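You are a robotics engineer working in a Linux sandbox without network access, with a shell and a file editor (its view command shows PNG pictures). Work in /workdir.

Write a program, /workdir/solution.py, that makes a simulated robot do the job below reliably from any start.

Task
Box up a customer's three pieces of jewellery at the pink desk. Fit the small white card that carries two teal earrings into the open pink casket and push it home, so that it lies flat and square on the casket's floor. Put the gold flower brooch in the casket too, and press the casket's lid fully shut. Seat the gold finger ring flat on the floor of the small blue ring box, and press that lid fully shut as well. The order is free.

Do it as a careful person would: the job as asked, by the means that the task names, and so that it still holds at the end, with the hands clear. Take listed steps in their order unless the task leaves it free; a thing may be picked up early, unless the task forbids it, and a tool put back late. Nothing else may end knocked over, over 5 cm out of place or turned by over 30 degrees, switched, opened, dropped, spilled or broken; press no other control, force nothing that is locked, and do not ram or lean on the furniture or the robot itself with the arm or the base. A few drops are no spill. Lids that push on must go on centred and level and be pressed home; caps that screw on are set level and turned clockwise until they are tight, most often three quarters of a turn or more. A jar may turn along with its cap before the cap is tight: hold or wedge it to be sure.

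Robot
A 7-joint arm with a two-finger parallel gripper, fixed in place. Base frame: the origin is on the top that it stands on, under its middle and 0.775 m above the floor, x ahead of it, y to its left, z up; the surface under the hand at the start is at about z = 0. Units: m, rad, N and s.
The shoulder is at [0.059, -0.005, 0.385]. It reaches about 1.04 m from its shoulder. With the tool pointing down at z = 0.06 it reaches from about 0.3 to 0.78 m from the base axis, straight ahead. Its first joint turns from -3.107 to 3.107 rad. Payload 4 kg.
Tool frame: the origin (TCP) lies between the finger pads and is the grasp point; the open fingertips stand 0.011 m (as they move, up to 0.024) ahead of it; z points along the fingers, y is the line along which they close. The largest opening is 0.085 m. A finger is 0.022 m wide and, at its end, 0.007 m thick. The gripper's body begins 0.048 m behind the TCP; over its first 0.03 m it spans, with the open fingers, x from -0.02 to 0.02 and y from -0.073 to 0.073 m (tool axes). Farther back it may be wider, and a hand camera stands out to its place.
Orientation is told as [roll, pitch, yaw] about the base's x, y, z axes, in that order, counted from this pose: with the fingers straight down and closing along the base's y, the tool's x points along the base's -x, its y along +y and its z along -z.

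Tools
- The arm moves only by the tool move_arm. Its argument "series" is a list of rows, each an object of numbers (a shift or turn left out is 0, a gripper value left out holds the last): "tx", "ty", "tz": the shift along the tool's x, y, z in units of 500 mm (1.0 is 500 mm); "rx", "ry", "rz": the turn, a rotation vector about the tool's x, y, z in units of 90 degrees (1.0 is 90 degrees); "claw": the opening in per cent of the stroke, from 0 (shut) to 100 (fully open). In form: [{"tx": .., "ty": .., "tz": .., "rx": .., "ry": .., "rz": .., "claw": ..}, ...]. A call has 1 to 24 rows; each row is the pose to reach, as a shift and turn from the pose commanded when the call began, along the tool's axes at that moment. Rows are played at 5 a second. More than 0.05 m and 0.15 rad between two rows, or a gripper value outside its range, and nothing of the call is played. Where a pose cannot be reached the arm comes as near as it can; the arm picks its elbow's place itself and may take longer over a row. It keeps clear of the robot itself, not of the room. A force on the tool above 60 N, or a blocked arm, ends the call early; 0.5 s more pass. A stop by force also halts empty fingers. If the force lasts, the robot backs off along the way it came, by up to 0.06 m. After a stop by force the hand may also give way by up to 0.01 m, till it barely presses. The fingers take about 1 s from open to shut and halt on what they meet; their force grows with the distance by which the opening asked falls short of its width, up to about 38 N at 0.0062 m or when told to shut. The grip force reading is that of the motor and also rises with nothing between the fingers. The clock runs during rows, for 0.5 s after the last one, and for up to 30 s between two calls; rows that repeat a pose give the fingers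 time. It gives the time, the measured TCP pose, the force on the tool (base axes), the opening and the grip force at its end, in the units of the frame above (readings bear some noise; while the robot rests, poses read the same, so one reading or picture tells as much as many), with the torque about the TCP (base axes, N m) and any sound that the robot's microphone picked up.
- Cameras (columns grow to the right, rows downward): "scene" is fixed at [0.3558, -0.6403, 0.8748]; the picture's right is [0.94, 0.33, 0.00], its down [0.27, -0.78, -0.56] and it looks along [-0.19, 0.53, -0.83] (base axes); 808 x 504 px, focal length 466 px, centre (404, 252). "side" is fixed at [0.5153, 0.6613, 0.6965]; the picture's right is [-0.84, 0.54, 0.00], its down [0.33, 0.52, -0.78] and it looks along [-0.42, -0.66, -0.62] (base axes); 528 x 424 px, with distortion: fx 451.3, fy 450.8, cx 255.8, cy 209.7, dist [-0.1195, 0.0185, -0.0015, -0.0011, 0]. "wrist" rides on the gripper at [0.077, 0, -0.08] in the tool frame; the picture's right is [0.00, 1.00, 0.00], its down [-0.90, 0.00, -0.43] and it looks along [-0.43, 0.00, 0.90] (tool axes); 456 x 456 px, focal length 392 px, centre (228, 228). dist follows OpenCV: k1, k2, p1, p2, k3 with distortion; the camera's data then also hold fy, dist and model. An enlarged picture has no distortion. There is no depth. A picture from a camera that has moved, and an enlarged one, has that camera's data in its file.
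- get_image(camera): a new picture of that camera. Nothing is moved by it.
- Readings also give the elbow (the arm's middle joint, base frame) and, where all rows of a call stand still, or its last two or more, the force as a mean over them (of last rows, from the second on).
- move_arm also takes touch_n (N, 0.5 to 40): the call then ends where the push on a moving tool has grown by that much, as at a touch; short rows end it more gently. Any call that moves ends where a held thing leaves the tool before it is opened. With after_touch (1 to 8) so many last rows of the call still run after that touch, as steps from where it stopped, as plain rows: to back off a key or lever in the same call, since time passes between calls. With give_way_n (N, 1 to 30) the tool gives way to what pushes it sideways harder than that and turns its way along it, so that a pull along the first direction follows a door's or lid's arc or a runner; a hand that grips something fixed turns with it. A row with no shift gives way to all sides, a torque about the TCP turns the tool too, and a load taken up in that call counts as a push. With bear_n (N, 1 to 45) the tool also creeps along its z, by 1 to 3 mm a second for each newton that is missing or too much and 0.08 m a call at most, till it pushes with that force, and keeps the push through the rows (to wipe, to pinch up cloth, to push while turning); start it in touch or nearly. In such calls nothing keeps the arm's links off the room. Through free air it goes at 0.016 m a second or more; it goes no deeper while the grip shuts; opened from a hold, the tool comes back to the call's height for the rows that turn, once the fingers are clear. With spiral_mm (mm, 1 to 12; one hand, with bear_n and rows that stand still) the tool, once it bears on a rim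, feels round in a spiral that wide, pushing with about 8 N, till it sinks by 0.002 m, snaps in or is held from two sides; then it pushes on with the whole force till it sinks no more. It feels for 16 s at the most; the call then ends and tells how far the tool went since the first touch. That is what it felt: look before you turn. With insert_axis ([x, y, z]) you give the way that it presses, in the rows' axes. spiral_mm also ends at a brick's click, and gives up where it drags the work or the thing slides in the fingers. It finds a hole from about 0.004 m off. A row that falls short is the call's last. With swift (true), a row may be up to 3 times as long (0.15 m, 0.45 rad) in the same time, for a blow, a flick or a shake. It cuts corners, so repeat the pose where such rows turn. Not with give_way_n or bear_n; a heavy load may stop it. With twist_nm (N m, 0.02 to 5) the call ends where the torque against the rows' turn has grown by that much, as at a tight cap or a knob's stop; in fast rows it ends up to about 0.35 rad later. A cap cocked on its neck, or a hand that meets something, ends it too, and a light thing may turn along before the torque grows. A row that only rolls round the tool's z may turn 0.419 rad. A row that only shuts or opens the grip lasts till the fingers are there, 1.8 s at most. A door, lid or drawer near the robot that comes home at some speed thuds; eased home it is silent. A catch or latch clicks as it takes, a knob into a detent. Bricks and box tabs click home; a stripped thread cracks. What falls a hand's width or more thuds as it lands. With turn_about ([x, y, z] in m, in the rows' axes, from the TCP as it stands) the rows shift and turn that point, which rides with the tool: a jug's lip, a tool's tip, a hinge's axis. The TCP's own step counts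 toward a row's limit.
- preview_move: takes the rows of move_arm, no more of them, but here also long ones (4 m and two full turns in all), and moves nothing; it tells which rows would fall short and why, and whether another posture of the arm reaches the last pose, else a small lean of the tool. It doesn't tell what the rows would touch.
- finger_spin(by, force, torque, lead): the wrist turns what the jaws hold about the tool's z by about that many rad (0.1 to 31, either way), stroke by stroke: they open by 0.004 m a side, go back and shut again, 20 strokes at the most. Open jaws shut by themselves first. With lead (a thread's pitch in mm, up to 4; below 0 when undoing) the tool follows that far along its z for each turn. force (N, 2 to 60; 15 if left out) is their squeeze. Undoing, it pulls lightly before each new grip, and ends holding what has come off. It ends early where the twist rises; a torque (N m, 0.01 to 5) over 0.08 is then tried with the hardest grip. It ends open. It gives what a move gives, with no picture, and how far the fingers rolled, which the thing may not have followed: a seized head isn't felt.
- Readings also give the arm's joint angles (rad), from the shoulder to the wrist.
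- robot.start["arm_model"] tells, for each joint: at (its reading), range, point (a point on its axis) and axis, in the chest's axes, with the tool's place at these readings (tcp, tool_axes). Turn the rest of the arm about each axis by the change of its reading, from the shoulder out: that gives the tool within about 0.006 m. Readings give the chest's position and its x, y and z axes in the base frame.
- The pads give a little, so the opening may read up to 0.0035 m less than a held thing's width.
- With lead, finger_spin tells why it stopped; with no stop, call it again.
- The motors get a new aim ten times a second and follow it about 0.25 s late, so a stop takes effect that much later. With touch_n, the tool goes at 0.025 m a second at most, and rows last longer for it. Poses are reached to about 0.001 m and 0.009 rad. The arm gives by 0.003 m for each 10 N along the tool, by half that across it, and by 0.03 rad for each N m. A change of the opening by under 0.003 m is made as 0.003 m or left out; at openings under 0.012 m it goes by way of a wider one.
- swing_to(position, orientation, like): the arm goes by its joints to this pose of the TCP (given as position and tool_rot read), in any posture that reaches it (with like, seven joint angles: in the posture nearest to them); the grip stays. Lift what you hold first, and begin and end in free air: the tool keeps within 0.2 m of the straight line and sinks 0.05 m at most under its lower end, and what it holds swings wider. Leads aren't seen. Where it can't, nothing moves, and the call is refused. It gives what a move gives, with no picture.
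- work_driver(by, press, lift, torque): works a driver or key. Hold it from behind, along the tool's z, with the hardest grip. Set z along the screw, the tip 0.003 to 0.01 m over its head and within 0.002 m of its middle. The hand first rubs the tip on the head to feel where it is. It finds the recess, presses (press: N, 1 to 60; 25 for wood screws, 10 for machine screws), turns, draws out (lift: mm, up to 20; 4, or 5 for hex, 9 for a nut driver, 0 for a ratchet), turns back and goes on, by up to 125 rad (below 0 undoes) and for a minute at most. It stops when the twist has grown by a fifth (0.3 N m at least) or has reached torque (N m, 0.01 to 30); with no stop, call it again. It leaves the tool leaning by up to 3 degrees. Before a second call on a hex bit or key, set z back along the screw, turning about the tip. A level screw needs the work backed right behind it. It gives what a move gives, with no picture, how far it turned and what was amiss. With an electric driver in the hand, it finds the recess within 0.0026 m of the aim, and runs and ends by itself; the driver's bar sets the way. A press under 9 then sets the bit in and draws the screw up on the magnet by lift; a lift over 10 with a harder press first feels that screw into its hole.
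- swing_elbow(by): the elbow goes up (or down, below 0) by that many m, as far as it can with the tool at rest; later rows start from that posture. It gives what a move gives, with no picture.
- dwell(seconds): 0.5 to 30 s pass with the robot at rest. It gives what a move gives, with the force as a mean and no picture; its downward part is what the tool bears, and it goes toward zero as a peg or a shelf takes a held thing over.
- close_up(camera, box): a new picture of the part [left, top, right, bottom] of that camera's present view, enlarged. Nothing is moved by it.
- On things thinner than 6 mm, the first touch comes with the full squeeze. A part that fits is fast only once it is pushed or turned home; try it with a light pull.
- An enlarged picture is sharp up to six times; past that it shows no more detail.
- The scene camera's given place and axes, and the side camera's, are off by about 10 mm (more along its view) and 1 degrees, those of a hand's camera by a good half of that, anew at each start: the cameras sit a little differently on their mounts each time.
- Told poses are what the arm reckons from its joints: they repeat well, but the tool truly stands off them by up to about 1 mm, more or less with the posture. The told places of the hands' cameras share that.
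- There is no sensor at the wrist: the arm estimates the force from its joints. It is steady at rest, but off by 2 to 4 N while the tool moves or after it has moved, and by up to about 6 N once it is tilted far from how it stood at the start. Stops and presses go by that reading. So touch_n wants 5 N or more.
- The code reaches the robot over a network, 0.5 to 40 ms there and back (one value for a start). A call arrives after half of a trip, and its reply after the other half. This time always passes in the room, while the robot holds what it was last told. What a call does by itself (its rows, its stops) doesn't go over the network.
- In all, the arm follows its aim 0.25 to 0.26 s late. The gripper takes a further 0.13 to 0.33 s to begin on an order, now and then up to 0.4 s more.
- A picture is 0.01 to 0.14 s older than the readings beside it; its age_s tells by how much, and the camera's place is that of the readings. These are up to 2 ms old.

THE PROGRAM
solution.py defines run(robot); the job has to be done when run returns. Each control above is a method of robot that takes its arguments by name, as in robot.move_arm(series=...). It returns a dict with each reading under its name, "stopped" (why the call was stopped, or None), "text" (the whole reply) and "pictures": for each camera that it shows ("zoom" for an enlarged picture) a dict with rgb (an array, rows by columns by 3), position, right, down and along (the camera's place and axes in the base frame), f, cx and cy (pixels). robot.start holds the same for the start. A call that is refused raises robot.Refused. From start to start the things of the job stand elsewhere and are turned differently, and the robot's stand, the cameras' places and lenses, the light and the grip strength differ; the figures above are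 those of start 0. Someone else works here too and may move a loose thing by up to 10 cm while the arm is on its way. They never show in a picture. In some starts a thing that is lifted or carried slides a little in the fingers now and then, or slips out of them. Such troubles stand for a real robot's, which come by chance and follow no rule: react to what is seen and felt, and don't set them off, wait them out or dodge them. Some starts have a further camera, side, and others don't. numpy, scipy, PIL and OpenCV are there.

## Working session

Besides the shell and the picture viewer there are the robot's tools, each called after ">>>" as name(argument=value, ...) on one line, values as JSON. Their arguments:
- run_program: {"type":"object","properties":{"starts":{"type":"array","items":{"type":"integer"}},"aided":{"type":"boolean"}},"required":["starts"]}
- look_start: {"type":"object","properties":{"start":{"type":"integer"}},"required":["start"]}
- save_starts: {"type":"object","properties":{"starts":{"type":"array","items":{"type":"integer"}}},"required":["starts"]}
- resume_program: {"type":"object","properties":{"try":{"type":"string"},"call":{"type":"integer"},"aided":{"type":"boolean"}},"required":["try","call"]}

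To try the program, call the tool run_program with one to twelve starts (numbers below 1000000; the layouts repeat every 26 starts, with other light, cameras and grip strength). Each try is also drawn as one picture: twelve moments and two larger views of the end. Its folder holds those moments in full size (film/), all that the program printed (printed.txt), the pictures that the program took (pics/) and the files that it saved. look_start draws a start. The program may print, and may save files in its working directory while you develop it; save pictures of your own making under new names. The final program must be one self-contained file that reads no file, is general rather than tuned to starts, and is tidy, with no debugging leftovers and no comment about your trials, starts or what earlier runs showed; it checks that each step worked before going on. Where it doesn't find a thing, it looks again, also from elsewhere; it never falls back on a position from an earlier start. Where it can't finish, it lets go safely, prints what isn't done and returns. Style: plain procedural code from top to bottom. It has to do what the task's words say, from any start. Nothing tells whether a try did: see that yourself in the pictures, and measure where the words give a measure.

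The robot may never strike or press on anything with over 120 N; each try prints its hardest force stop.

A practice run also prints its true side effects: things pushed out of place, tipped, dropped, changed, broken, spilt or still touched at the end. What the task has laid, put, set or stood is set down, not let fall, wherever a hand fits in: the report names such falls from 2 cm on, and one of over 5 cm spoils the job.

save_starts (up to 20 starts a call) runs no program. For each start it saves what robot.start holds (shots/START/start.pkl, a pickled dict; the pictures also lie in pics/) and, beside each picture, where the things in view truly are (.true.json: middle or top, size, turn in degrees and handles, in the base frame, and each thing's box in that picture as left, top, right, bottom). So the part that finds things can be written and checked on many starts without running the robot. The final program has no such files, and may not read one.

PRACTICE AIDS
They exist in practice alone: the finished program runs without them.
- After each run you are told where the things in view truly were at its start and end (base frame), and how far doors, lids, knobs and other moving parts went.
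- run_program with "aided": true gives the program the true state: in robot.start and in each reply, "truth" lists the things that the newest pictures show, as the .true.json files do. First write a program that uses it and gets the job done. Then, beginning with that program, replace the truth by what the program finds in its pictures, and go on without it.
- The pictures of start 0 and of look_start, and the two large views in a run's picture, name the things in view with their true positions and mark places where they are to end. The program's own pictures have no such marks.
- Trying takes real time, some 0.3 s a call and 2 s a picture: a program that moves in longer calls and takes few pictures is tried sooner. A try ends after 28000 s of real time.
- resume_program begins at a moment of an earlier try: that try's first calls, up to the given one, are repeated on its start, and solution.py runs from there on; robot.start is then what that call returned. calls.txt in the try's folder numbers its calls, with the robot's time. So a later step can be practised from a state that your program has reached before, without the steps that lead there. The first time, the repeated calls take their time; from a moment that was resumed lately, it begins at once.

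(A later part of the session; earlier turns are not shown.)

```bash
cd /workdir && ls && wc -l src/*.py && cat build.sh && cat src/a_head.py src/d_move.py
```

```text
base.py
build.sh
cal0.py
cal1.py
cal2.py
cal3.py
cc.py
cc2.py
cf.py
ck.py
core.py
e1.py
e2.py
e3.py
e4.py
e5.py
ed.py
ef.py
emp.py
ev.py
fe.py
fg.py
h1.py
h2.py
h3.py
h4.py
hm.py
hs.py
lay.py
lg.sh
log.txt
mm.py
mont.py
mp.py
or1.py
ov.py
pics
plan.py
qs.py
rb.py
runs
rz.py
s2.py
shots
slips.py
sol_038.py
solution.py
src
src_023
src_032
src_038
st.py
start0
summ.py
sv.py
t1.py
t2.py
t3.py
t4.py
t5.py
t6.py
t7.py
t8.py
tint.npy
tn.py
tv.py
v
w2.py
w3.py
w4.py
ways.py
ways_new.txt
ways_new2.txt
ways_old.txt
wb.py
  187 src/a_head.py
  232 src/b_see.py
  153 src/c_map.py
  308 src/d_move.py
  266 src/e_find.py
  499 src/f_job.py
   79 src/z_dev.py
 1724 total
#!/bin/bash
cd /workdir; cat src/[a-f]_*.py > core.py
if [ "$1" = dev ]; then cat core.py src/z_dev.py $2 > solution.py; else cp core.py solution.py; fi
python3 -c "import solution"
"""Box up a ring, a brooch and an earring card, and shut the two boxes.

The wrist camera surveys the desk, is calibrated on the gripper's own fingers, and finds the
pieces, the boxes and the free space. Every grasp and every placing is then planned clear of the
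surroundings, aimed with a fresh close look, made by touch and checked afterwards.

Lengths are in metres and angles in radians. A pose on the desk is (x, y, direction).
"""
from contextlib import suppress
from types import SimpleNamespace as Record

import cv2
import numpy as np
from scipy import ndimage
from scipy.optimize import least_squares
from scipy.spatial import KDTree
from scipy.spatial.transform import Rotation

# The robot and its stand.
ARM_AXIS = np.array([0.06, 0.0])
SHOULDER_HEIGHT = 0.385
WRIST_BACK, WRIST_NEAREST, WRIST_REACH = 0.3095, 0.247, 0.70
MAX_AZIMUTH = np.radians(99)
MAX_TWIST = 2.7
STROKE = 0.085
PAD_HALF, PAD_THICK = 0.011, 0.0063
POLE = np.array([-0.066, 0.186])
STAND = [((0.010, 0.0555, 0.0875), (0.107, 0.175, 0.0175)),
         ((0.0, 0.0, 0.035), (0.10, 0.10, 0.035)),
         ((*ARM_AXIS, 0.3), (0.046, 0.046, 0.2)),
         ((*POLE, 0.5), (0.028, 0.028, 0.4))]
LENS = np.array([0.077, 0.0, -0.0798])
LENS_AXES = np.array([[0.0, 1.0, 0.0], [-0.9029, 0.0, -0.4298], [-0.4298, 0.0, 0.9029]]).T
FINGERS_DOWN = np.diag([-1.0, 1.0, -1.0])
UP = np.array([0.0, 0.0, 1.0])
HOVER, LIFT = 0.065, 0.03

# The boxes: x points from the middle to the hinge; half is the outer half size.
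WALL = 0.003
LID_OPEN = np.radians(100)
BOXES = {
    'ring box': Record(half=np.array([0.024, 0.024]), floor=0.012, rim=0.020, lid=0.018),
    'casket': Record(half=np.array([0.040, 0.0575]), floor=0.024, rim=0.040, lid=0.0215),
}

# The pieces: x runs along the card towards its lettering. The pads come down at the opening, close
# at the gap over the desk, take the piece at hold on its x and stand grip apart; push (N) sends it home.
PIECES = {
    'ring': Record(box='ring box', half=np.array([0.012, 0.012]), height=0.006, round=True, colour='gold',
                   opening=0.036, gap=0.0008, hold=0.0, grip=0.022, push=8),
    'brooch': Record(box='casket', half=np.array([0.020, 0.020]), height=0.010, round=True, colour='gold',
                     opening=0.054, gap=0.0012, hold=0.0, grip=0.038, push=0),
    'card': Record(box='casket', half=np.array([0.0325, 0.025]), height=0.009, round=False, colour='teal',
                   opening=0.044, gap=0.0022, hold=-0.007, grip=0.030, push=15),
}

# The work.
PITCHES = np.radians(np.arange(-35, 36, 5))  # how the hand may lean to take a piece
LEANS = np.radians(np.arange(-15, 16, 5))    # how it may lean to push something
RELEASE = 0.004                              # how much the fingers open to let go
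BOX_PLAY = 0.005                             # how much wider than a piece they may be inside a box
CARD_SHIFT, CARD_HOME = 0.019, 0.0115        # where the card goes in and ends up, from the casket's middle
RING_PLAY = 0.005                            # how far off its box's middle the ring can't lean on a wall
BOX_SLIDE = 0.033                            # how far the ring box is slid if its lid is over the ring
LID_PUSHES = (18, 30)                        # N
STUCK_AFTER = (3, 5)                         # after so many failures a piece is first drawn elsewhere

# The desk's brightness, redness and blueness in plain light, and the map of what stands on it.
DESK_TINT = np.array([4.75, 0.53, 0.12])
CELL, MAP_HALF, MAP_TOP = 0.004, 0.8, 0.24
MAP_SIZE = round(2 * MAP_HALF / CELL)
MAP_RADII = CELL * np.arange(6)
EDGE_BAND = 0.048
MAX_VIEWS = 40

# The score from which a thing counts as seen, and from which a sighting is worth a closer look.
SEEN, LIKELY = 0.65, 0.35


class Trouble(Exception):
    """A step did not go as it should have."""


class Missing(Trouble):
    """A thing was looked for and not found."""


# ---------------------------------------------------------------------------------- geometry

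def wrap(angle):
    return (angle + np.pi) % (2 * np.pi) - np.pi


def ramp(value, low, high):
    return np.clip((value - low) / (high - low), 0, 1)


def turn(axis, angle):
    """Rotation matrices about one axis, for one angle or an array of them."""
    angle = np.asarray(angle, float)
    vectors = angle.reshape(-1, 1) * np.eye(3)['xyz'.index(axis)]
    return Rotation.from_rotvec(vectors).as_matrix().reshape(angle.shape + (3, 3))


def placed(points, pose):
    """Points of a thing in the base frame, for one pose or an array of poses."""
    pose = np.asarray(pose)
    return points @ turn('z', -pose[..., 2]) + (pose * [1, 1, 0])[..., None, :]


def lattice(*axes):
    return np.stack(np.meshgrid(*axes, indexing='ij'), -1).reshape(-1, len(axes))


def circle(radius, z, count=16, first=0.0, last=2 * np.pi):
    angles = np.linspace(first, last, count, endpoint=False)
    return np.c_[radius * np.cos(angles), radius * np.sin(angles), np.full(count, z)]


def side(half, z, index, count=8, share=0.8):
    """Points along one side of a level rectangle: 0 is the +x side, then anticlockwise."""
    along = np.linspace(-share, share, count)
    x, y = [(1, along), (along, 1), (-1, along), (along, -1)][index]
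    return np.stack(np.broadcast_arrays(x * half[0], y * half[1], z), -1)


def fingertip(opening):
    """How far the fingertips stand ahead of the TCP at this opening."""
    return np.sqrt(0.0575 ** 2 - (0.037 - (0.0853 - opening) / 2) ** 2) - 0.033


def lid_frame(box, angle):
    """The hinge and the lid's axes in the frame of its box; the shut lid lies along -x."""
    return np.array([box.half[0], 0, box.rim + 0.001]), turn('y', angle)


def relative(pose, frame):
    """The place of a pose in the frame of another."""
    return (pose[..., :2] - frame[:2]) @ turn('z', frame[2])[:2, :2]


def inside(job, box, pose, margin=0.0):
    return (abs(relative(pose, job.poses[box])) < BOXES[box].half - WALL - margin).all(-1)


def open_boxes(job):
    return [box for box in BOXES if box in job.poses and job.lids[box] > 0]


def floor_under(job, pose):
    """The height of what a piece at this pose lies on: the floor of a box, or the desk."""
    return max([BOXES[box].floor for box in open_boxes(job) if inside(job, box, pose)], default=0.0)


def box_solids(name, pose, lid_angle):
    """The walls and the lid of a box, each as (centre, axes, half size)."""
    box = BOXES[name]
    (x, y), z = box.half, box.rim / 2
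    hinge, lid_axes = lid_frame(box, lid_angle)
    parts = [((sign * (x - WALL / 2), 0, z), np.eye(3), (WALL / 2, y, z)) for sign in (-1, 1)]
    parts += [((0, sign * (y - WALL / 2), z), np.eye(3), (x, WALL / 2, z)) for sign in (-1, 1)]
    parts.append((hinge + lid_axes @ [-x, 0, box.lid / 2], lid_axes, (x + 0.001, y, box.lid / 2)))
    return [(placed(np.array([centre]), pose)[0], turn('z', pose[2]) @ axes, np.array(half))
            for centre, axes, half in parts]


def solids(job, without=None):
    """The stand and the boxes that have been found."""
    found = [(np.array(centre), np.eye(3), np.array(half)) for centre, half in STAND]
    for name in BOXES:
        if name in job.poses and name != without:
            found += box_solids(name, job.poses[name], job.lids[name])
    return found


def hidden(points, eye, blocks):
    """Whether one of the blocks stands between the eye and each point."""
    covered = np.zeros(np.broadcast(points, eye).shape[:-1], bool)
    for centre, axes, half in blocks:
        start = (eye - centre) @ axes
        way = (points - eye) @ axes + 1e-12
        near, far = (-half - start) / way, (half - start) / way
        enter, leave = np.minimum(near, far).max(-1), np.maximum(near, far).min(-1)
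        covered = covered | ((enter < leave) & (leave > 0) & (enter < 0.99))
    return covered


# ------------------------------------------------------------------------------------ moving

def attitude(heading, pitch, roll):
    """Tool axes with the camera towards the heading; a positive pitch lifts the camera's side."""
    return turn('z', np.add(heading, np.pi)) @ FINGERS_DOWN @ turn('y', pitch) @ turn('x', roll)


def angle_between(tools, other):
    return np.arccos(np.clip(((tools * other).sum((-1, -2)) - 1) / 2, -1, 1))


def posture(tcps, tools):
    """Tool poses as the arm takes them: the wrist's radius and azimuth, height, twist and lean."""
    wrist = tcps[..., :2] - WRIST_BACK * tools[..., :2, 2] - ARM_AXIS
    azimuth = np.arctan2(wrist[..., 1], wrist[..., 0])
    local = turn('z', -azimuth) @ tools
    x, z = local[..., 0], local[..., 2]
    level = x + x[..., 2:] / (1 - z[..., 2:]) * (z - UP)
    twist = np.arctan2(level[..., 1], level[..., 0])
    return np.stack([np.linalg.norm(wrist, axis=-1), azimuth, tcps[..., 2], twist, z[..., 0], z[..., 1]], -1)


def tool_poses(postures):
    radius, azimuth, height, twist, outward, across = postures.T
    z = np.c_[outward, across, -np.sqrt(1 - outward ** 2 - across ** 2)]
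    level = np.c_[np.cos(twist), np.sin(twist), 0 * twist]
    x = level - (level * z).sum(1, keepdims=True) / (1 - z[:, 2:]) * (z - UP)
    tools = turn('z', azimuth) @ np.stack([x, np.cross(z, x), z], -1)
    wrist = ARM_AXIS + radius[:, None] * np.c_[np.cos(azimuth), np.sin(azimuth)]
    return np.c_[wrist + WRIST_BACK * tools[:, :2, 2], height], tools


def tool_pose(values):
    tcps, tools = tool_poses(np.array([values]))
    return tcps[0], tools[0]


def farthest(height):
    """The wrist's greatest radius with the TCP at this height."""
    return np.sqrt(WRIST_REACH ** 2 - (height + WRIST_BACK - SHOULDER_HEIGHT) ** 2)


def lowest(tools, opening):
    """How far the lowest corner of the pads lies under the TCP."""
    corners = lattice([-PAD_HALF, PAD_HALF], np.array([-1, 1]) * (opening / 2 + PAD_THICK), [fingertip(opening)])
    return -(tools[..., 2, :] @ corners.T).min(-1)


def shut_fingers(tools, way):
    """Where the TCP is from the lower front edge of the shut fingers as they push this level way."""
    front = abs(way @ tools)[:, :2] @ [PAD_HALF, PAD_THICK]
    return np.outer(lowest(tools, 0), UP) - np.outer(front, way) - fingertip(0) * tools[:, :, 2] * [1, 1, 0]


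def held_pose(job):
    """The height and the pose of the piece in the fingers, as far as they are known."""
    level = job.tool @ job.held.lean.T
    middle = job.tcp + level @ job.held.offset
    return middle[2], np.r_[middle[:2], np.arctan2(level[1, 0], level[0, 0]) + job.held.turned]


def note(job, reply):
    """Keep the robot's newest readings."""
    job.tcp = np.array(reply['position'], float)
    job.tool = Rotation.from_euler('xyz', reply['tool_rot']).as_matrix() @ FINGERS_DOWN
    job.opening = min(max(reply['gripper_width'], 0.0), STROKE)
    job.joints = np.array(reply['joint angles'], float)
    return reply.get('stopped')


def command(job, control, **arguments):
    """Give the robot one order; gives the reason if it was stopped on the way."""
    try:
        stopped = note(job, getattr(job.robot, control)(**arguments))
    except job.robot.Refused as refusal:
        raise Trouble(f'{control} was refused: {refusal}')
    if stopped and job.held:
        note(job, job.robot.dwell(seconds=0.6))
    if job.held and job.opening < PIECES[job.held.name].grip - 0.008:
        name = job.held.name
        job.last_seen[name] = 0.0, held_pose(job)[1]
        job.held = job.chosen = None
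        raise Trouble(f'the {name} slipped out of the fingers')
    return stopped


def rows_for(job, tcps, tools):
    """Poses as the rows of a move from where the tool is."""
    shifts = (tcps - job.tcp) @ job.tool / 0.5
    turns = Rotation.from_matrix(job.tool.T @ tools).as_rotvec() / (np.pi / 2)
    return [dict(zip(('tx', 'ty', 'tz', 'rx', 'ry', 'rz'), row)) for row in np.c_[shifts, turns].tolist()]


def can_reach(job, tcp, tool):
    """Whether some posture of the arm takes this pose without meeting the robot's own body."""
    reply = job.robot.preview_move(series=rows_for(job, tcp[None], tool[None]))
    return 'no clear posture' not in reply['text']


def play(job, tcps, tools, **options):
    """Move through these poses; gives the reason if the move was stopped on the way."""
    for first in range(0, len(tcps), 24):
        rows = rows_for(job, tcps[first:first + 24], tools[first:first + 24])
        stopped = command(job, 'move_arm', series=rows, **options)
        if stopped:
            return stopped
    return None


def straight(job, tcp, tool, step=0.02, **options):
    swing = Rotation.from_matrix(job.tool.T @ tool).as_rotvec()
    count = int(max(np.linalg.norm(tcp - job.tcp) / step, np.linalg.norm(swing) / 0.08)) + 1
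    shares = np.linspace(0, 1, count + 1)[1:, None]
    return play(job, job.tcp + shares * (tcp - job.tcp),
                job.tool @ Rotation.from_rotvec(shares * swing).as_matrix(), **options)


def feel(job, tcp, tool, step=0.001, force=6):
    """Go straight towards a pose; tells whether something firm was met on the way."""
    while straight(job, tcp, tool, step, touch_n=force):
        stop = job.tcp
        if np.linalg.norm(tcp - stop) < 0.0015:
            return False
        probe = stop + (tcp - stop) * min(1, 0.005 / np.linalg.norm(tcp - stop))
        if straight(job, probe, tool, 0.001, touch_n=force) and np.linalg.norm(job.tcp - stop) < 0.0015:
            return True
    return False


def set_fingers(job, opening):
    if abs(opening - job.opening) > 0.002:
        command(job, 'move_arm', series=[{'claw': 100 * min(opening / STROKE, 1)}])


def glide(start, end, step):
    """Poses between two postures, no farther apart than the step."""
    tcps, tools = tool_poses(np.linspace(start, end, 9))
    shifts, turns = np.linalg.norm(np.diff(tcps, axis=0), axis=1), angle_between(tools[1:], tools[:-1])
    longest = max(shifts.max(), turns.max() / 3.3)
    return tool_poses(np.linspace(start, end, int(8 * longest / step) + 2)[1:])


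def within_reach(values):
    """The posture nearest to this one that the arm may take."""
    radius, azimuth, height = values[:3]
    return np.r_[np.clip(radius, WRIST_NEAREST, farthest(height)), min(azimuth, MAX_AZIMUTH), values[2:]]


def drawn_back(tcp, tool, height):
    """The posture reached by drawing the tool back along its axis to this height."""
    return within_reach(posture(tcp + tool[:, 2] * max(height - tcp[2], 0) / tool[2, 2], tool))


def exposure(job, tcps):
    """How badly the piece in the fingers would fall at each of these places: least from low over bare desk."""
    reach = max(PIECES[job.held.name].half) + 0.012
    under = cells_of(tcps[:, None] + circle(reach, 0, 8))
    bare = (job.heights[0][under] == 0).all(1)
    for box in BOXES.keys() & job.poses.keys():
        bare &= ~inside(job, box, tcps, -reach - WALL)
    return (tcps[:, 2] - fingertip(job.opening)) * np.where(bare, 1, 5) + 4 * (~job.desk[under]).mean(1) ** 2


def round_about(values, radii):
    """A posture, and others level with it on circles of these radii."""
    offsets = np.vstack([np.zeros(3), *[circle(radius, 0, 12) for radius in radii]])
    return [within_reach(values + [outward, across / values[0], 0, 0, 0, 0]) for outward, across, _ in offsets]


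def way_to(job, tcp, tool):
    """Postures that lead up, across and down to a pose; a piece is kept low and turned over bare desk."""
    start, end = posture(job.tcp, job.tool), posture(tcp, tool)
    low = min(job.tcp[2], tcp[2])
    if not job.held:
        low = min(0.22, low + 0.8 * max(np.linalg.norm(tcp - job.tcp) + 0.1 * abs(end[3] - start[3]) - 0.02, 0))
    shape = hand_shape(job.opening, job.held)
    radii = [0.095, 0.19] if job.held else []

    def leg(first, last):
        tcps, tools = glide(first, last, 0.015)
        crowded = crowding(job, tcps, tools, shape, room=0.01).max()
        return crowded + (0.02 * exposure(job, tcps).sum() if job.held else 0)

    least, way = np.inf, None
    for height in np.arange(low, max(low, 1.5 * MAP_TOP) + 0.03, 0.015):
        if 2 * height >= least:
            break
        rise, fall = drawn_back(job.tcp, job.tool, height), drawn_back(tcp, tool, height)
        leavings = [(leg(rise, spot), spot) for spot in round_about(rise, radii)]
        comings = [(leg(spot, fall), spot) for spot in round_about(fall, radii[:1])]
        pairs = [(2 * height + a + b, away, beside) for a, away in leavings for b, beside in comings]
        pairs.sort(key=lambda pair: pair[0] + 0.1 * np.linalg.norm((pair[1] - pair[2])[:2] * [1, pair[1][0]]))
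        for cost, away, beside in pairs[:20]:
            cost += leg(away, beside) if cost < least else 0
            if cost < least:
                least, way = cost, [rise, away, beside, fall, end]
    return way


def cross(job, tcp, tool):
    """Go to a pose by a way that is clear."""
    for goal in way_to(job, tcp, tool):
        here = posture(job.tcp, job.tool)
        if abs(goal - here)[:3].max() > 0.004 or abs(goal - here).max() > 0.02:
            sinking = goal[2] < min(here[2] - 0.004, 0.2)
            stopped = play(job, *glide(here, goal, 0.016 if sinking else 0.028 if job.held else 0.036))
            if stopped:
                raise Trouble(f'the arm was stopped: {stopped}')
        if abs(job.joints[2]) > 0.8 and abs(job.joints[1]) > 0.3:
            command(job, 'swing_elbow', by=0.3)
        if np.linalg.norm(tool_pose(goal)[0] - job.tcp) > 0.03:
            raise Trouble('the arm fell short of its way')


def swing_in_place(job, like):
    """Take the present pose again with joint angles like these; the arm stays as it is if it finds no way."""
    orientation = Rotation.from_matrix(job.tool @ FINGERS_DOWN).as_euler('xyz')
    with suppress(job.robot.Refused):
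        note(job, job.robot.swing_to(position=job.tcp.tolist(), orientation=orientation.tolist(), like=like.tolist()))


def unwind(job):
    """In the free air by the arm, raise the elbow and turn back a shoulder or wrist that has flipped over."""
    _, azimuth, _, twist = posture(job.tcp, job.tool)[:4]
    if abs(job.joints[2]) > 2.0:
        cross(job, *tool_pose([0.26, azimuth, 0.337, twist, 0.34, 0]))
        swing_in_place(job, job.joints - job.joints[2] * np.array([1, 0, 1, 0, 0, 0, 0]))
    cross(job, *tool_pose([0.26, azimuth, 0.26, twist, 0.34, 0]))
    command(job, 'swing_elbow', by=0.3)
    if abs(job.joints[4]) > np.pi / 2:
        swing_in_place(job, wrap(job.joints * [1, 1, 1, 1, 1, -1, 1] + [0, 0, 0, 0, np.pi, 0, np.pi]))


def travel(job, tcp, tool):
    """Go to a pose, first unwinding the arm if a joint might run out of range on the way."""
    twist = posture(tcp, tool)[3] - posture(job.tcp, job.tool)[3]
    wound_up = abs(job.joints[6] + twist) > 3.0 and abs(twist) > 0.3
    if abs(job.joints[2]) > 2.0 or wound_up and (abs(job.joints[4]) > 1.2 or not job.held):
        unwind(job)
    cross(job, tcp, tool)
    for _ in range(3):
        off = np.linalg.norm(tcp - job.tcp) + 0.1 * angle_between(tool, job.tool)
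        if off < 0.0025 or straight(job, tcp, tool):
            break
    if off > 0.005:
        unwind(job)
        raise Trouble('the arm could not reach its pose')


def choose(job, tools, routes, costs, shape, without=None):
    """The option that is within reach, clear of its surroundings and cheapest: (cost, index)."""
    radius, azimuth, height, twist = np.moveaxis(posture(routes, tools[:, None])[..., :4], -1, 0)
    reachable = (radius >= WRIST_NEAREST) & (radius < farthest(height)) \
        & (azimuth < MAX_AZIMUTH) & (abs(twist) < MAX_TWIST)
    costs = costs + 0.3 * ramp(abs(twist[:, 0]), 2.0, MAX_TWIST)
    costs = costs + 0.05 * abs(twist[:, 0] - posture(job.tcp, job.tool)[3])
    for tool in job.tried:
        costs = costs + ramp(angle_between(tools, tool), 0.5, 0.0)
    order = np.argsort(costs)
    order = order[reachable.all(1)[order] & np.isfinite(costs[order])]
    best = np.inf, None
    for first in range(0, len(order), 16):
        batch = order[first:first + 16]
        if costs[batch[0]] >= best[0]:
            break
        stations = np.concatenate([routes[batch], (routes[batch, 1:] + routes[batch, :-1]) / 2], 1)
        totals = costs[batch] + 6 * crowding(job, stations, tools[batch, None], shape, without=without).max(1)
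        if totals.min() < best[0]:
            best = totals.min(), batch[totals.argmin()]
    return best


def tightness(job, tools, routes, costs, shape):
    """How crowded the best of these routes is at its worst."""
    index = choose(job, tools, routes, costs, shape)[1]
    return np.inf if index is None else crowding(job, routes[index], tools[index], shape).max()


def choose_route(job, tools, routes, costs, shape, without):
    """The index of the best route whose lowest point the arm can take."""
    costs = costs.copy()
    for _ in range(40):
        index = choose(job, tools, routes, costs, shape, without)[1]
        if index is None:
            break
        if can_reach(job, min(routes[index], key=lambda tcp: tcp[2]) - 0.005 * UP, tools[index]):
            return index
        costs[index] = np.inf
    raise Trouble('no way of holding the hand is within reach')


def line_up(job, options, opening, look, without=None):
    """Go to the start of the best route and look again there, until the route holds good."""
    for _ in range(4):
        tools, routes, costs = options()
        index = choose_route(job, tools, routes, costs, hand_shape(opening, job.held), without)
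        job.chosen = tools[index]
        travel(job, routes[index, 0], tools[index])
        if not job.held:
            set_fingers(job, opening)
        look()
        tool, route = (values[index] for values in options()[:2])
        if np.linalg.norm(route[0] - job.tcp) < 0.006 and angle_between(tool, job.tool) < 0.1:
            straight(job, route[0], tool)
            return route, tool
    raise Trouble('things did not stay where they were seen')
```

```bash
cd /workdir && cat src/f_job.py
```

```text
# ----------------------------------------------------------------------------------- the job

def fingers_on(job, name, angles, opening, height):
    """The tools and TCPs that bring the fingertips to a piece, at these angles and this height over its base."""
    base, pose = job.last_seen[name]
    tools = attitude(*angles.T)
    pinch = np.zeros((len(tools), 3))
    pinch[:, 0] = -0.007 * np.clip(angles[:, 1] / 0.3, -1, 1)
    pinch[:, 2] = fingertip(opening) - 0.003
    tcps = placed(np.array([[PIECES[name].hold, 0, 0]]), pose) - np.einsum('nij,nj->ni', tools, pinch)
    tcps[:, 2] = base + height + lowest(tools, opening)
    return tools, tcps


def approaches(job, name, tools, tcps, angles):
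    """Routes along the tool to a piece; upright ones that begin with the piece in view cost least."""
    base, pose = job.last_seen[name]
    hovers = tcps - HOVER * tools[:, :, 2]
    rim = circle(max(PIECES[name].half), base + 0.004, 8) + [*pose[:2], 0]
    unseen = hidden(rim, (hovers + tools @ LENS)[:, None], solids(job)).mean(1)
    return np.stack([hovers, tcps], 1), 3 * angles[:, 1] ** 2 + 150 * angles[:, 2] ** 2 + 3 * unseen


def grasps(job, name):
    """Ways of taking a piece: the tools, the TCPs as the fingers close, and the angles."""
    piece = PIECES[name]
    headings = np.radians(np.arange(0, 360, 10)) if piece.round else job.last_seen[name][1][2] + np.array([0, np.pi])
    angles = lattice(headings, PITCHES, [0] if piece.round else np.radians([-5, -2.5, 0, 2.5, 5]))
    return *fingers_on(job, name, angles, piece.grip, piece.gap), angles


def hold_of(job, name, tcp, tool):
    """How a piece sits in the fingers when they take it at this pose."""
    base, pose = job.last_seen[name]
    heading = np.arctan2(tool[1, 0], tool[0, 0])
    offset = (np.r_[pose[:2], base] - tcp) @ turn('z', heading) * [1, 0, 1]
    turned = 0.0 if PIECES[name].round else wrap(pose[2] - heading)
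    return Record(name=name, offset=offset, lean=turn('z', -heading) @ tool, turned=turned)


def far_end(job):
    """The sign of the casket's y at the end that is farther from the arm."""
    pose = job.poses['casket']
    return np.sign((pose[:2] - ARM_AXIS) @ turn('z', pose[2])[:2, 1]) or 1.0


def placings(job, held):
    """Ways of lowering the piece in the fingers onto the floor of its box."""
    piece = PIECES[held.name]
    box, pose = BOXES[piece.box], job.poses[piece.box]
    # A shift is along the casket, away from the arm; a lapse is the share of the piece's offset left uncorrected.
    if held.name == 'card':
        headings, shifts, lapses = np.array([0, np.pi]) - wrap(2 * held.turned) / 2, [CARD_SHIFT], [0]
    elif held.name == 'brooch':
        headings, shifts, lapses = np.radians(np.arange(0, 360, 10)), [-0.008, -0.002, 0.004], [0]
    else:
        headings, shifts, lapses = np.radians(np.arange(0, 360, 45)), [0.0], [0, 0.33, 0.67, 1]
    heading, roll, shift, lapse = lattice(pose[2] + headings, np.radians([-2.5, 0, 2.5]), shifts, lapses).T
    tools = turn('z', heading) @ turn('x', roll) @ held.lean
    spots = np.c_[0 * shift, shift * (far_end(job) if piece.box == 'casket' else 0), 0 * shift + box.floor]
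    offsets = held.offset * (1 - np.outer(lapse, [1, 0, 0]))
    tcps = placed(spots, pose) - np.einsum('nij,nj->ni', tools, offsets @ held.lean)
    costs = 100 * roll ** 2 + 0.3 * (1 + np.cos(heading - pose[2])) + 0.3 * (lapse * held.offset[0] / RING_PLAY) ** 2
    return tools, np.stack([tcps + LIFT * UP, tcps, tcps + HOVER * UP], 1), costs


def draggings(job, name, shift, hook=False):
    """Ways of drawing a piece this far with the shut fingers, pressed on it or with a corner hooked into it."""
    pitches = PITCHES[abs(PITCHES) > 0.4] if hook else PITCHES
    angles = lattice(np.radians(np.arange(0, 360, 15)), pitches, [0])
    tools, tcps = fingers_on(job, name, angles, 0.0, 0.002 if hook else PIECES[name].height)
    routes, costs = approaches(job, name, tools, tcps, angles)
    if hook:
        # The flat of the fingertips would ride up on the piece rather than draw it.
        costs += 2 * ramp(np.sign(angles[:, 1]) * (tools[:, :, 0] @ shift) / np.linalg.norm(shift), 0, 0.7)
    return tools, np.concatenate([routes, routes[:, ::-1] + shift], 1), costs


def draw_along(job, shift, bite):
    """From a touch, sink in by the bite and draw the fingers along."""
    straight(job, job.tcp - bite * UP, job.tool)
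    straight(job, job.tcp + shift, job.tool, 0.002, touch_n=15)
    straight(job, job.tcp + 0.008 * UP, job.tool)


def drag(job, name, shift, hook=False):
    """Feel down onto a piece with the shut fingers and draw it this far."""
    (_, tcp, _, hover), tool = line_up(job, lambda: draggings(job, name, shift, hook), 0.0, lambda: refresh(job, name))
    if feel(job, tcp + 0.014 * UP, tool, 0.004, 7):
        raise Trouble(f'the fingers met something over the {name}')
    feel(job, tcp - 0.012 * UP, tool)
    draw_along(job, shift, -0.0015 if hook else 0.001)
    straight(job, hover, tool, 0.01)
    pose = job.last_seen[name][1] + 0.8 * shift
    job.last_seen[name] = floor_under(job, pose), pose
    job.veiled.discard(name)


def lay_flat(job, name):
    """Draw a piece that has come to rest on edge, leaning or on a rim to where it has room to lie flat."""
    points = sight_askew(job, name)
    x, y, z = points.mean(0)
    job.last_seen[name] = z, np.array([x, y, job.last_seen[name][1][2]])
    job.veiled.add(name)
    spreads, axes = np.linalg.eigh(np.cov(points[:, :2].T))
    on_edge = name == 'ring' and spreads[0] < 0.45 * spreads[1]
    hook = name == 'ring' and not on_edge
    radius = min(PIECES[name].half)
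    ways = np.outer([-1, 1], np.r_[axes[:, 0], 0]) if on_edge else circle(1, 0, 8)
    shifts = np.vstack([share * radius * ways for share in (1.2, 2)])
    flat = np.vstack([np.c_[circle(share * radius, 0, 24), np.full(24, 0.006)] for share in (0.35, 0.7, 1)])
    start = np.array([x, y, 0.015])
    costs = crowding(job, start + shifts, np.eye(3)[None], flat) + 10 * hidden(start + shifts, start, solids(job))
    costs += [20 * np.linalg.norm(shift) + tightness(job, *draggings(job, name, shift, hook), hand_shape(0.0))
              for shift in shifts]
    drag(job, name, shifts[costs.argmin()], hook)


def recover(job, name):
    """Find a piece whose place isn't known; if it isn't lying flat near its last place, look for it askew."""
    with suppress(Missing):
        for _ in range(3 if name in job.last_seen else 0):
            with suppress(Missing):
                return find(job, name, looks=4)
            lay_flat(job, name)
    return find(job, name)


def way_out(job, name, tools, routes, costs, shape):
    """A short and free way over the desk to where a piece can be taken best."""
    pose = job.last_seen[name][1]
    rim = np.c_[placed(rim_of(name), pose * [0, 0, 1]) + 0.002 * UP, np.full(len(rim_of(name)), 0.003)]
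    ways = []
    for shift in np.vstack([circle(length, 0, 12) for length in (0.02, 0.035, 0.055)]):
        path = np.r_[pose[:2], 0] + np.outer([0.33, 0.67, 1], shift)
        cost = 20 * np.linalg.norm(shift) + 6 * crowding(job, path, np.eye(3)[None], rim).mean()
        cost += 10 * np.mean(~job.desk[cells_of(circle(0.05, 0) + path[-1])])
        ways.append((cost + choose(job, tools[::4], routes[::4] + shift, costs[::4], shape)[0], shift))
    return min(ways, key=lambda way: way[0])[1]


def placing_costs(job, name):
    """For each way of taking a piece, the cost of laying it into its box afterwards."""
    tools, tcps, angles = grasps(job, name)
    twists = posture(tcps, tools)[:, 3]
    costs = np.full(len(tools), np.inf)
    for pitch in PITCHES:
        k = np.argmin(abs(angles[:, 1] - pitch) + abs(angles[:, 2]))
        held = hold_of(job, name, tcps[k], tools[k])
        ways = placings(job, held)
        cost, best = choose(job, *ways, hand_shape(PIECES[name].grip + RELEASE, held))
        if best is not None:
            roll = abs(twists - posture(ways[1][best, -1], ways[0][best])[3])
            costs = np.where(angles[:, 1] == pitch, cost + 0.12 * roll, costs)
    return costs


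def make_room(job, name):
    """Draw a piece out into the open if the fingers don't fit round it, or keep failing to take it there."""
    shape = hand_shape(PIECES[name].opening)
    for stuck in (len(job.tried) in STUCK_AFTER, False):
        tools, tcps, angles = grasps(job, name)
        routes, costs = approaches(job, name, tools, tcps, angles)
        costs += placing_costs(job, name)
        if not stuck and tightness(job, tools, routes, costs, shape) < 1:
            return
        shift = way_out(job, name, tools, routes, costs, shape)
        if tightness(job, *draggings(job, name, shift), hand_shape(0.0)) > 0.7:
            return
        drag(job, name, shift)
        find(job, name)


def pick(job, name):
    """Take a piece from where it lies, in a way that also lets it be laid into its box."""
    piece = PIECES[name]
    opening = piece.grip + BOX_PLAY if job.last_seen[name][0] else piece.opening
    later = placing_costs(job, name)

    def options():
        tools, tcps, angles = grasps(job, name)
        routes, costs = approaches(job, name, tools, tcps, angles)
        return tools, routes, costs + later

    (_, tcp), tool = line_up(job, options, opening, lambda: refresh(job, name))
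    reach = lowest(tool, piece.grip) - lowest(tool, job.opening) + piece.gap - 0.001 * (name == 'card')
    contact = tcp - reach * UP
    if not feel(job, contact - 0.008 * tool[:, 2], tool, 0.005, 8):
        straight(job, contact - 0.004 * UP, tool, 0.001, touch_n=6)
    raised = job.tcp[2] - contact[2]
    if raised > (0.018 if job.tried else 0.003):
        raise Trouble(f'the fingers met something over the {name}')
    # A piece that has been missed before may be propped up on something.
    propped = raised if raised > 0.003 else 0.0
    tcp[2] = contact[2] + (propped or np.clip(raised, -0.0015, 0.001)) + reach
    straight(job, tcp, tool)
    set_fingers(job, 0.0)
    if abs(job.opening - piece.grip) > 0.14 * piece.grip:
        width = job.opening
        set_fingers(job, opening)
        del job.poses[name]
        raise Trouble(f'the fingers closed to {1000 * width:.0f} mm, which is not the {name}')
    job.held = hold_of(job, name, job.tcp - propped * UP, tool)
    job.taken_at = job.tcp, job.tool
    del job.poses[name]
    job.veiled.discard(name)
    job.laid.discard(name)
    for view in job.views:
        view.peaks[name] = []
    if straight(job, job.tcp + LIFT * tool[:, 2] / tool[2, 2], tool, 0.01):
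        raise Trouble(f'the {name} could not be lifted')


def let_go(job):
    """Open the fingers just enough to leave the piece where it stands, and rise from it."""
    name, grip = job.held.name, job.opening
    base, pose = held_pose(job)
    job.last_seen[name] = max(base, 0.0), pose
    job.held = None
    set_fingers(job, min(grip + RELEASE, PIECES[name].grip + BOX_PLAY))
    if job.opening < grip + 0.001:
        set_fingers(job, grip + 0.003)
    straight(job, job.tcp + HOVER * UP, job.tool, 0.008)


def place(job, name):
    """Lower the piece in the fingers onto the floor of its box, push it home and let go."""
    piece = PIECES[name]
    box = BOXES[piece.box]

    def look():
        if name == 'card':
            refresh_held_card(job)
        elif name == 'ring':
            refresh_held_ring(job)
        refresh(job, piece.box)

    (_, tcp, _), tool = line_up(job, lambda: placings(job, job.held), job.opening + RELEASE, look)
    if not feel(job, tcp + 0.006 * UP, tool, 0.004, 7):
        straight(job, tcp - 0.005 * UP, tool, 0.001, touch_n=6)
    if job.tcp[2] > tcp[2] + 0.0065:
        raise Trouble(f'the {name} did not reach the floor of the {piece.box}')
    if name == 'card':
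        inward = turn('z', job.poses['casket'][2])[:, 1] * far_end(job) * (CARD_HOME - CARD_SHIFT)
        straight(job, job.tcp + 0.002 * UP, tool)
        straight(job, job.tcp + inward, tool, 0.002)
    if piece.push:
        straight(job, job.tcp - 0.012 * UP, tool, 0.001, touch_n=piece.push)
    let_go(job)
    job.last_seen[name] = box.floor, job.last_seen[name][1]
    job.laid.add(name)


def lies_well(job, name):
    """Look whether a piece lies on the floor of its box; the card must be square and off the brooch."""
    piece = PIECES[name]
    refresh(job, name)
    base, pose = job.last_seen[name]
    if base != BOXES[piece.box].floor:
        return False
    refresh(job, piece.box)
    if name == 'card':
        askew = abs(wrap(2 * (pose[2] - job.poses[piece.box][2]))) / 2
        apart = np.linalg.norm(np.maximum(abs(relative(job.poses.get('brooch', pose + 1), pose)) - piece.half, 0))
        if askew > np.radians(3) or apart < PIECES['brooch'].half[0] - 0.008:
            return False
    return inside(job, piece.box, pose, min(piece.half) - 0.004)


def shove(job, name, stroke, look, beyond=0.0):
    """Lower the shut fingers to a box's floor and push along the stroke, which is in the box's frame."""
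    def options():
        pose = job.poses[name]
        ends = placed(np.c_[stroke(), [0, 0]], pose)
        way = (ends[1] - ends[0]) / np.linalg.norm(ends[1] - ends[0])
        heading, pitch, roll = lattice(pose[2] + np.radians([0, 90, 180, 270]), LEANS, LEANS).T
        tools = attitude(heading, pitch, roll)
        first, last = ends[:, None] + shut_fingers(tools, way) + (BOXES[name].floor + 0.002) * UP
        costs = 3 * (pitch ** 2 + roll ** 2) + 0.3 * (1 + np.cos(heading - pose[2]))
        return tools, np.stack([first + HOVER * UP, first, last, last + HOVER * UP], 1), costs

    (_, first, last, _), tool = line_up(job, options, 0.0, look)
    way = (last - first) / np.linalg.norm(last - first)
    if not feel(job, first, tool, 0.004, 7):
        feel(job, last + beyond * way, tool, 0.003, 8)
        straight(job, job.tcp - 0.003 * way, tool)
    straight(job, job.tcp + HOVER * UP, tool, 0.01)


def nudge_brooch(job):
    """Slide the brooch to the near end of the casket, to make room for the card."""
    box, radius = BOXES['casket'], PIECES['brooch'].half[0]
    goal = WALL + radius + 0.0015 - box.half[1]

    def brooch_at():
        return relative(job.poses['brooch'], job.poses['casket']) * [1, far_end(job)]

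    def stroke():
        x, y = brooch_at()
        return np.array([[x, y + radius + 0.007], [x, goal + radius]]) * [1, far_end(job)]

    for _ in range(3):
        if brooch_at()[1] < goal + 0.005:
            return
        shove(job, 'casket', stroke, lambda: (refresh(job, 'brooch'), refresh(job, 'casket')))
        expected = placed(np.array([[brooch_at()[0], far_end(job) * goal, 0]]), job.poses['casket'])[0]
        job.last_seen['brooch'] = box.floor, expected
        if not lies_well(job, 'brooch'):
            raise Trouble('the brooch is not in the casket')
    raise Trouble('the brooch would not slide aside')


def centre_ring(job):
    """Draw the ring to the middle of its box, where it has no wall to lean on."""
    for _ in range(3):
        ring, box = job.last_seen['ring'][1], job.poses['ring box']
        if abs(relative(ring, box)).max() < RING_PLAY:
            return
        drag(job, 'ring', np.r_[box[:2] - ring[:2], 0], hook=True)
        find(job, 'ring box')
        if not lies_well(job, 'ring'):
            raise Trouble('the ring is not in the ring box')
    raise Trouble('the ring would not come to the middle of its box')


def free_ring(job):
    """If the ring lies close behind the lid of its box, slide the empty box a little away from it."""
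    x, y = relative(job.poses['ring'], job.poses['ring box'])
    inner = BOXES['ring box'].half[0] - WALL
    if inner < x < 0.075 and abs(y) < 0.055 and 'ring box' not in job.slid:
        shove(job, 'ring box', lambda: [[-PAD_HALF, 0], [-inner, 0]], lambda: refresh(job, 'ring box'), BOX_SLIDE)
        pose = job.poses['ring box']
        job.slid['ring box'] = -BOX_SLIDE * turn('z', pose[2])[:, 0]
        job.last_seen['ring box'] = 0.0, pose + job.slid['ring box']
        find(job, 'ring box')
        find(job, 'ring')


def pack(job, name):
    """Put a piece into its box, unless it lies well there already, and check the outcome."""
    piece = PIECES[name]
    if job.held and len(job.tried) > 1:
        put_back(job)
    if piece.box not in job.poses or job.tried:
        find(job, piece.box)
    if not job.held:
        if name not in job.poses:
            recover(job, name)
        if name == 'ring':
            free_ring(job)
        may_stay = job.last_seen[name][0] and (name != 'card' or name in job.laid)
        if not (may_stay and lies_well(job, name)):
            if not job.last_seen[name][0]:
                make_room(job, name)
            pick(job, name)
    if job.held:
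        place(job, name)
        if not lies_well(job, name):
            raise Trouble(f'the {name} does not lie well in the {piece.box}')
    if name == 'brooch':
        nudge_brooch(job)
    elif name == 'ring':
        centre_ring(job)


def shut(job, name):
    """Swing a lid over with the shut fingers, draw a slid box back, press the lid home and check its height."""
    box = BOXES[name]
    if name not in job.poses:
        find(job, name)

    def options():
        pose = job.poses[name]
        headings = pose[2] + np.radians([0, 90, 150, 165, 180, 195, 210, 270])
        heading, pitch, roll = lattice(headings, LEANS, LEANS).T
        tools = attitude(heading, pitch, roll)
        hinge, lid_axes = lid_frame(box, np.linspace(LID_OPEN, 0.15, 9))
        arc = hinge + lid_axes @ [-1.5 * box.half[0], 0, box.lid]
        behind = arc[0] + [0.015, 0, 0]
        way = placed(np.vstack([behind + [0, 0, HOVER], behind, arc]), pose)
        backward = turn('z', pose[2])[:, 0]
        costs = 5 * (pitch ** 2 + roll ** 2) + 0.5 * (1 + np.cos(heading - pose[2]))
        costs += 3 * ramp(tools[:, :, 2] @ backward, 0, 0.3)
        return tools, way + shut_fingers(tools, -backward)[:, None], costs

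    route, tool = line_up(job, options, 0.0, lambda: refresh(job, name), without=name)
    if feel(job, route[1], tool, 0.005, 7):
        raise Trouble(f'the fingers met something behind the lid of the {name}')
    arc = np.vstack([np.linspace(a, b, 4)[1:] for a, b in zip(route[1:], route[2:])])
    for tcps in (arc[:12], arc[12:]):
        play(job, tcps, np.array([tool] * len(tcps)), touch_n=12)
    top = box.rim + 0.001 + box.lid
    below = np.r_[route[-1, :2], top + lowest(tool, 0) - 0.015]
    if name in job.slid and straight(job, below, tool, 0.001, touch_n=LID_PUSHES[0]):
        back = -job.slid.pop(name)
        draw_along(job, back, 0.001)
        below += back
        settle(job, name, 0.0, job.poses[name] + back)
    for force in LID_PUSHES:
        pressed = straight(job, below, tool, 0.001, touch_n=force)
        if pressed and -0.005 < job.tcp[2] - lowest(job.tool, 0) - top < 0.0012:
            job.lids[name] = 0.0
            break
    straight(job, job.tcp + HOVER * UP, tool, 0.01)
    if job.lids[name]:
        raise Trouble(f'the lid of the {name} is not shut')


def back_off(job):
    """After trouble, draw the hand up out of whatever it is near, and unwind the arm if it is twisted."""
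    if job.tcp[2] < 0.12:
        straight(job, job.tcp + 0.02 * UP, job.tool, 0.005, touch_n=15)
        straight(job, job.tcp - 0.05 * job.tool[:, 2], job.tool, 0.01, touch_n=15)
    if abs(job.joints[4]) > 2.0:
        unwind(job)


def put_back(job):
    """Set the piece in the fingers down where it was taken from."""
    tcp, tool = job.taken_at
    travel(job, tcp + HOVER * UP, tool)
    feel(job, tcp - 0.003 * UP, tool, 0.003)
    let_go(job)


def attempt(job, step, *names, tries=8):
    """Carry out a step, afresh and in another way after each trouble; tells whether it was done."""
    job.tried = []
    while tries > 0:
        job.chosen = None
        job.veiled.clear()
        try:
            step(job, *names)
            return True
        except Trouble as trouble:
            print(f'{step.__name__}: {trouble}')
            tries -= 3 if isinstance(trouble, Missing) else 1
            if job.chosen is not None:
                job.tried.append(job.chosen)
        try:
            back_off(job)
        except Trouble as trouble:
            print(f'{step.__name__}: {trouble}')
    return False


def withdraw(job):
    """Raise the hand clear of everything."""
    start = posture(job.tcp, job.tool)
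    start[2] = max(start[2], 0.28)
    travel(job, *tool_pose(start))


def new_job(robot):
    """All that is known about the robot and the desk, kept up to date as the job goes on."""
    job = Record(
        robot=robot,
        fix=np.zeros(6),                          # the wrist camera's calibration
        cast=np.zeros(3, np.float32),             # the colour cast of its pictures
        views=[],                                 # the pictures kept for searching
        heights=[],                               # the map of the clutter
        poses={},                                 # the things whose place is known
        last_seen={},                             # for each thing, the level it lay on and its pose
        looked_from=[],                           # where the camera has been in the present search
        veiled=set(),                             # things that can't be seen from the working pose
        lids={name: LID_OPEN for name in BOXES},
        held=None,                                # the piece in the fingers and how it sits there
        laid=set(),                               # the pieces that the hand has laid into their box
        slid={})                                  # how far a box has been slid out of the way
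    note(job, robot.start)
    recarve(job)
    return job


def run(robot):
    job = new_job(robot)
    if not attempt(job, survey, tries=2):
        print('Not done: the desk could not be surveyed, so nothing was packed.')
        return
    for box in BOXES:
        attempt(job, find, box, tries=1)
    recarve(job)
    for name in PIECES:
        attempt(job, find, name, tries=1)
    undone = []
    for box in BOXES:
        missing = []
        for name, piece in PIECES.items():
            if piece.box == box and not attempt(job, pack, name):
                missing.append(f'the {name} is not packed')
                if job.held:
                    attempt(job, put_back, tries=2)
        if missing or not attempt(job, shut, box, tries=2):
            undone += missing + [f'the {box} is not shut']
    attempt(job, withdraw, tries=2)
    if undone:
        print('Not done: ' + '; '.join(undone) + '.')
    else:
        print('All three pieces are packed and both lids are shut.')
```

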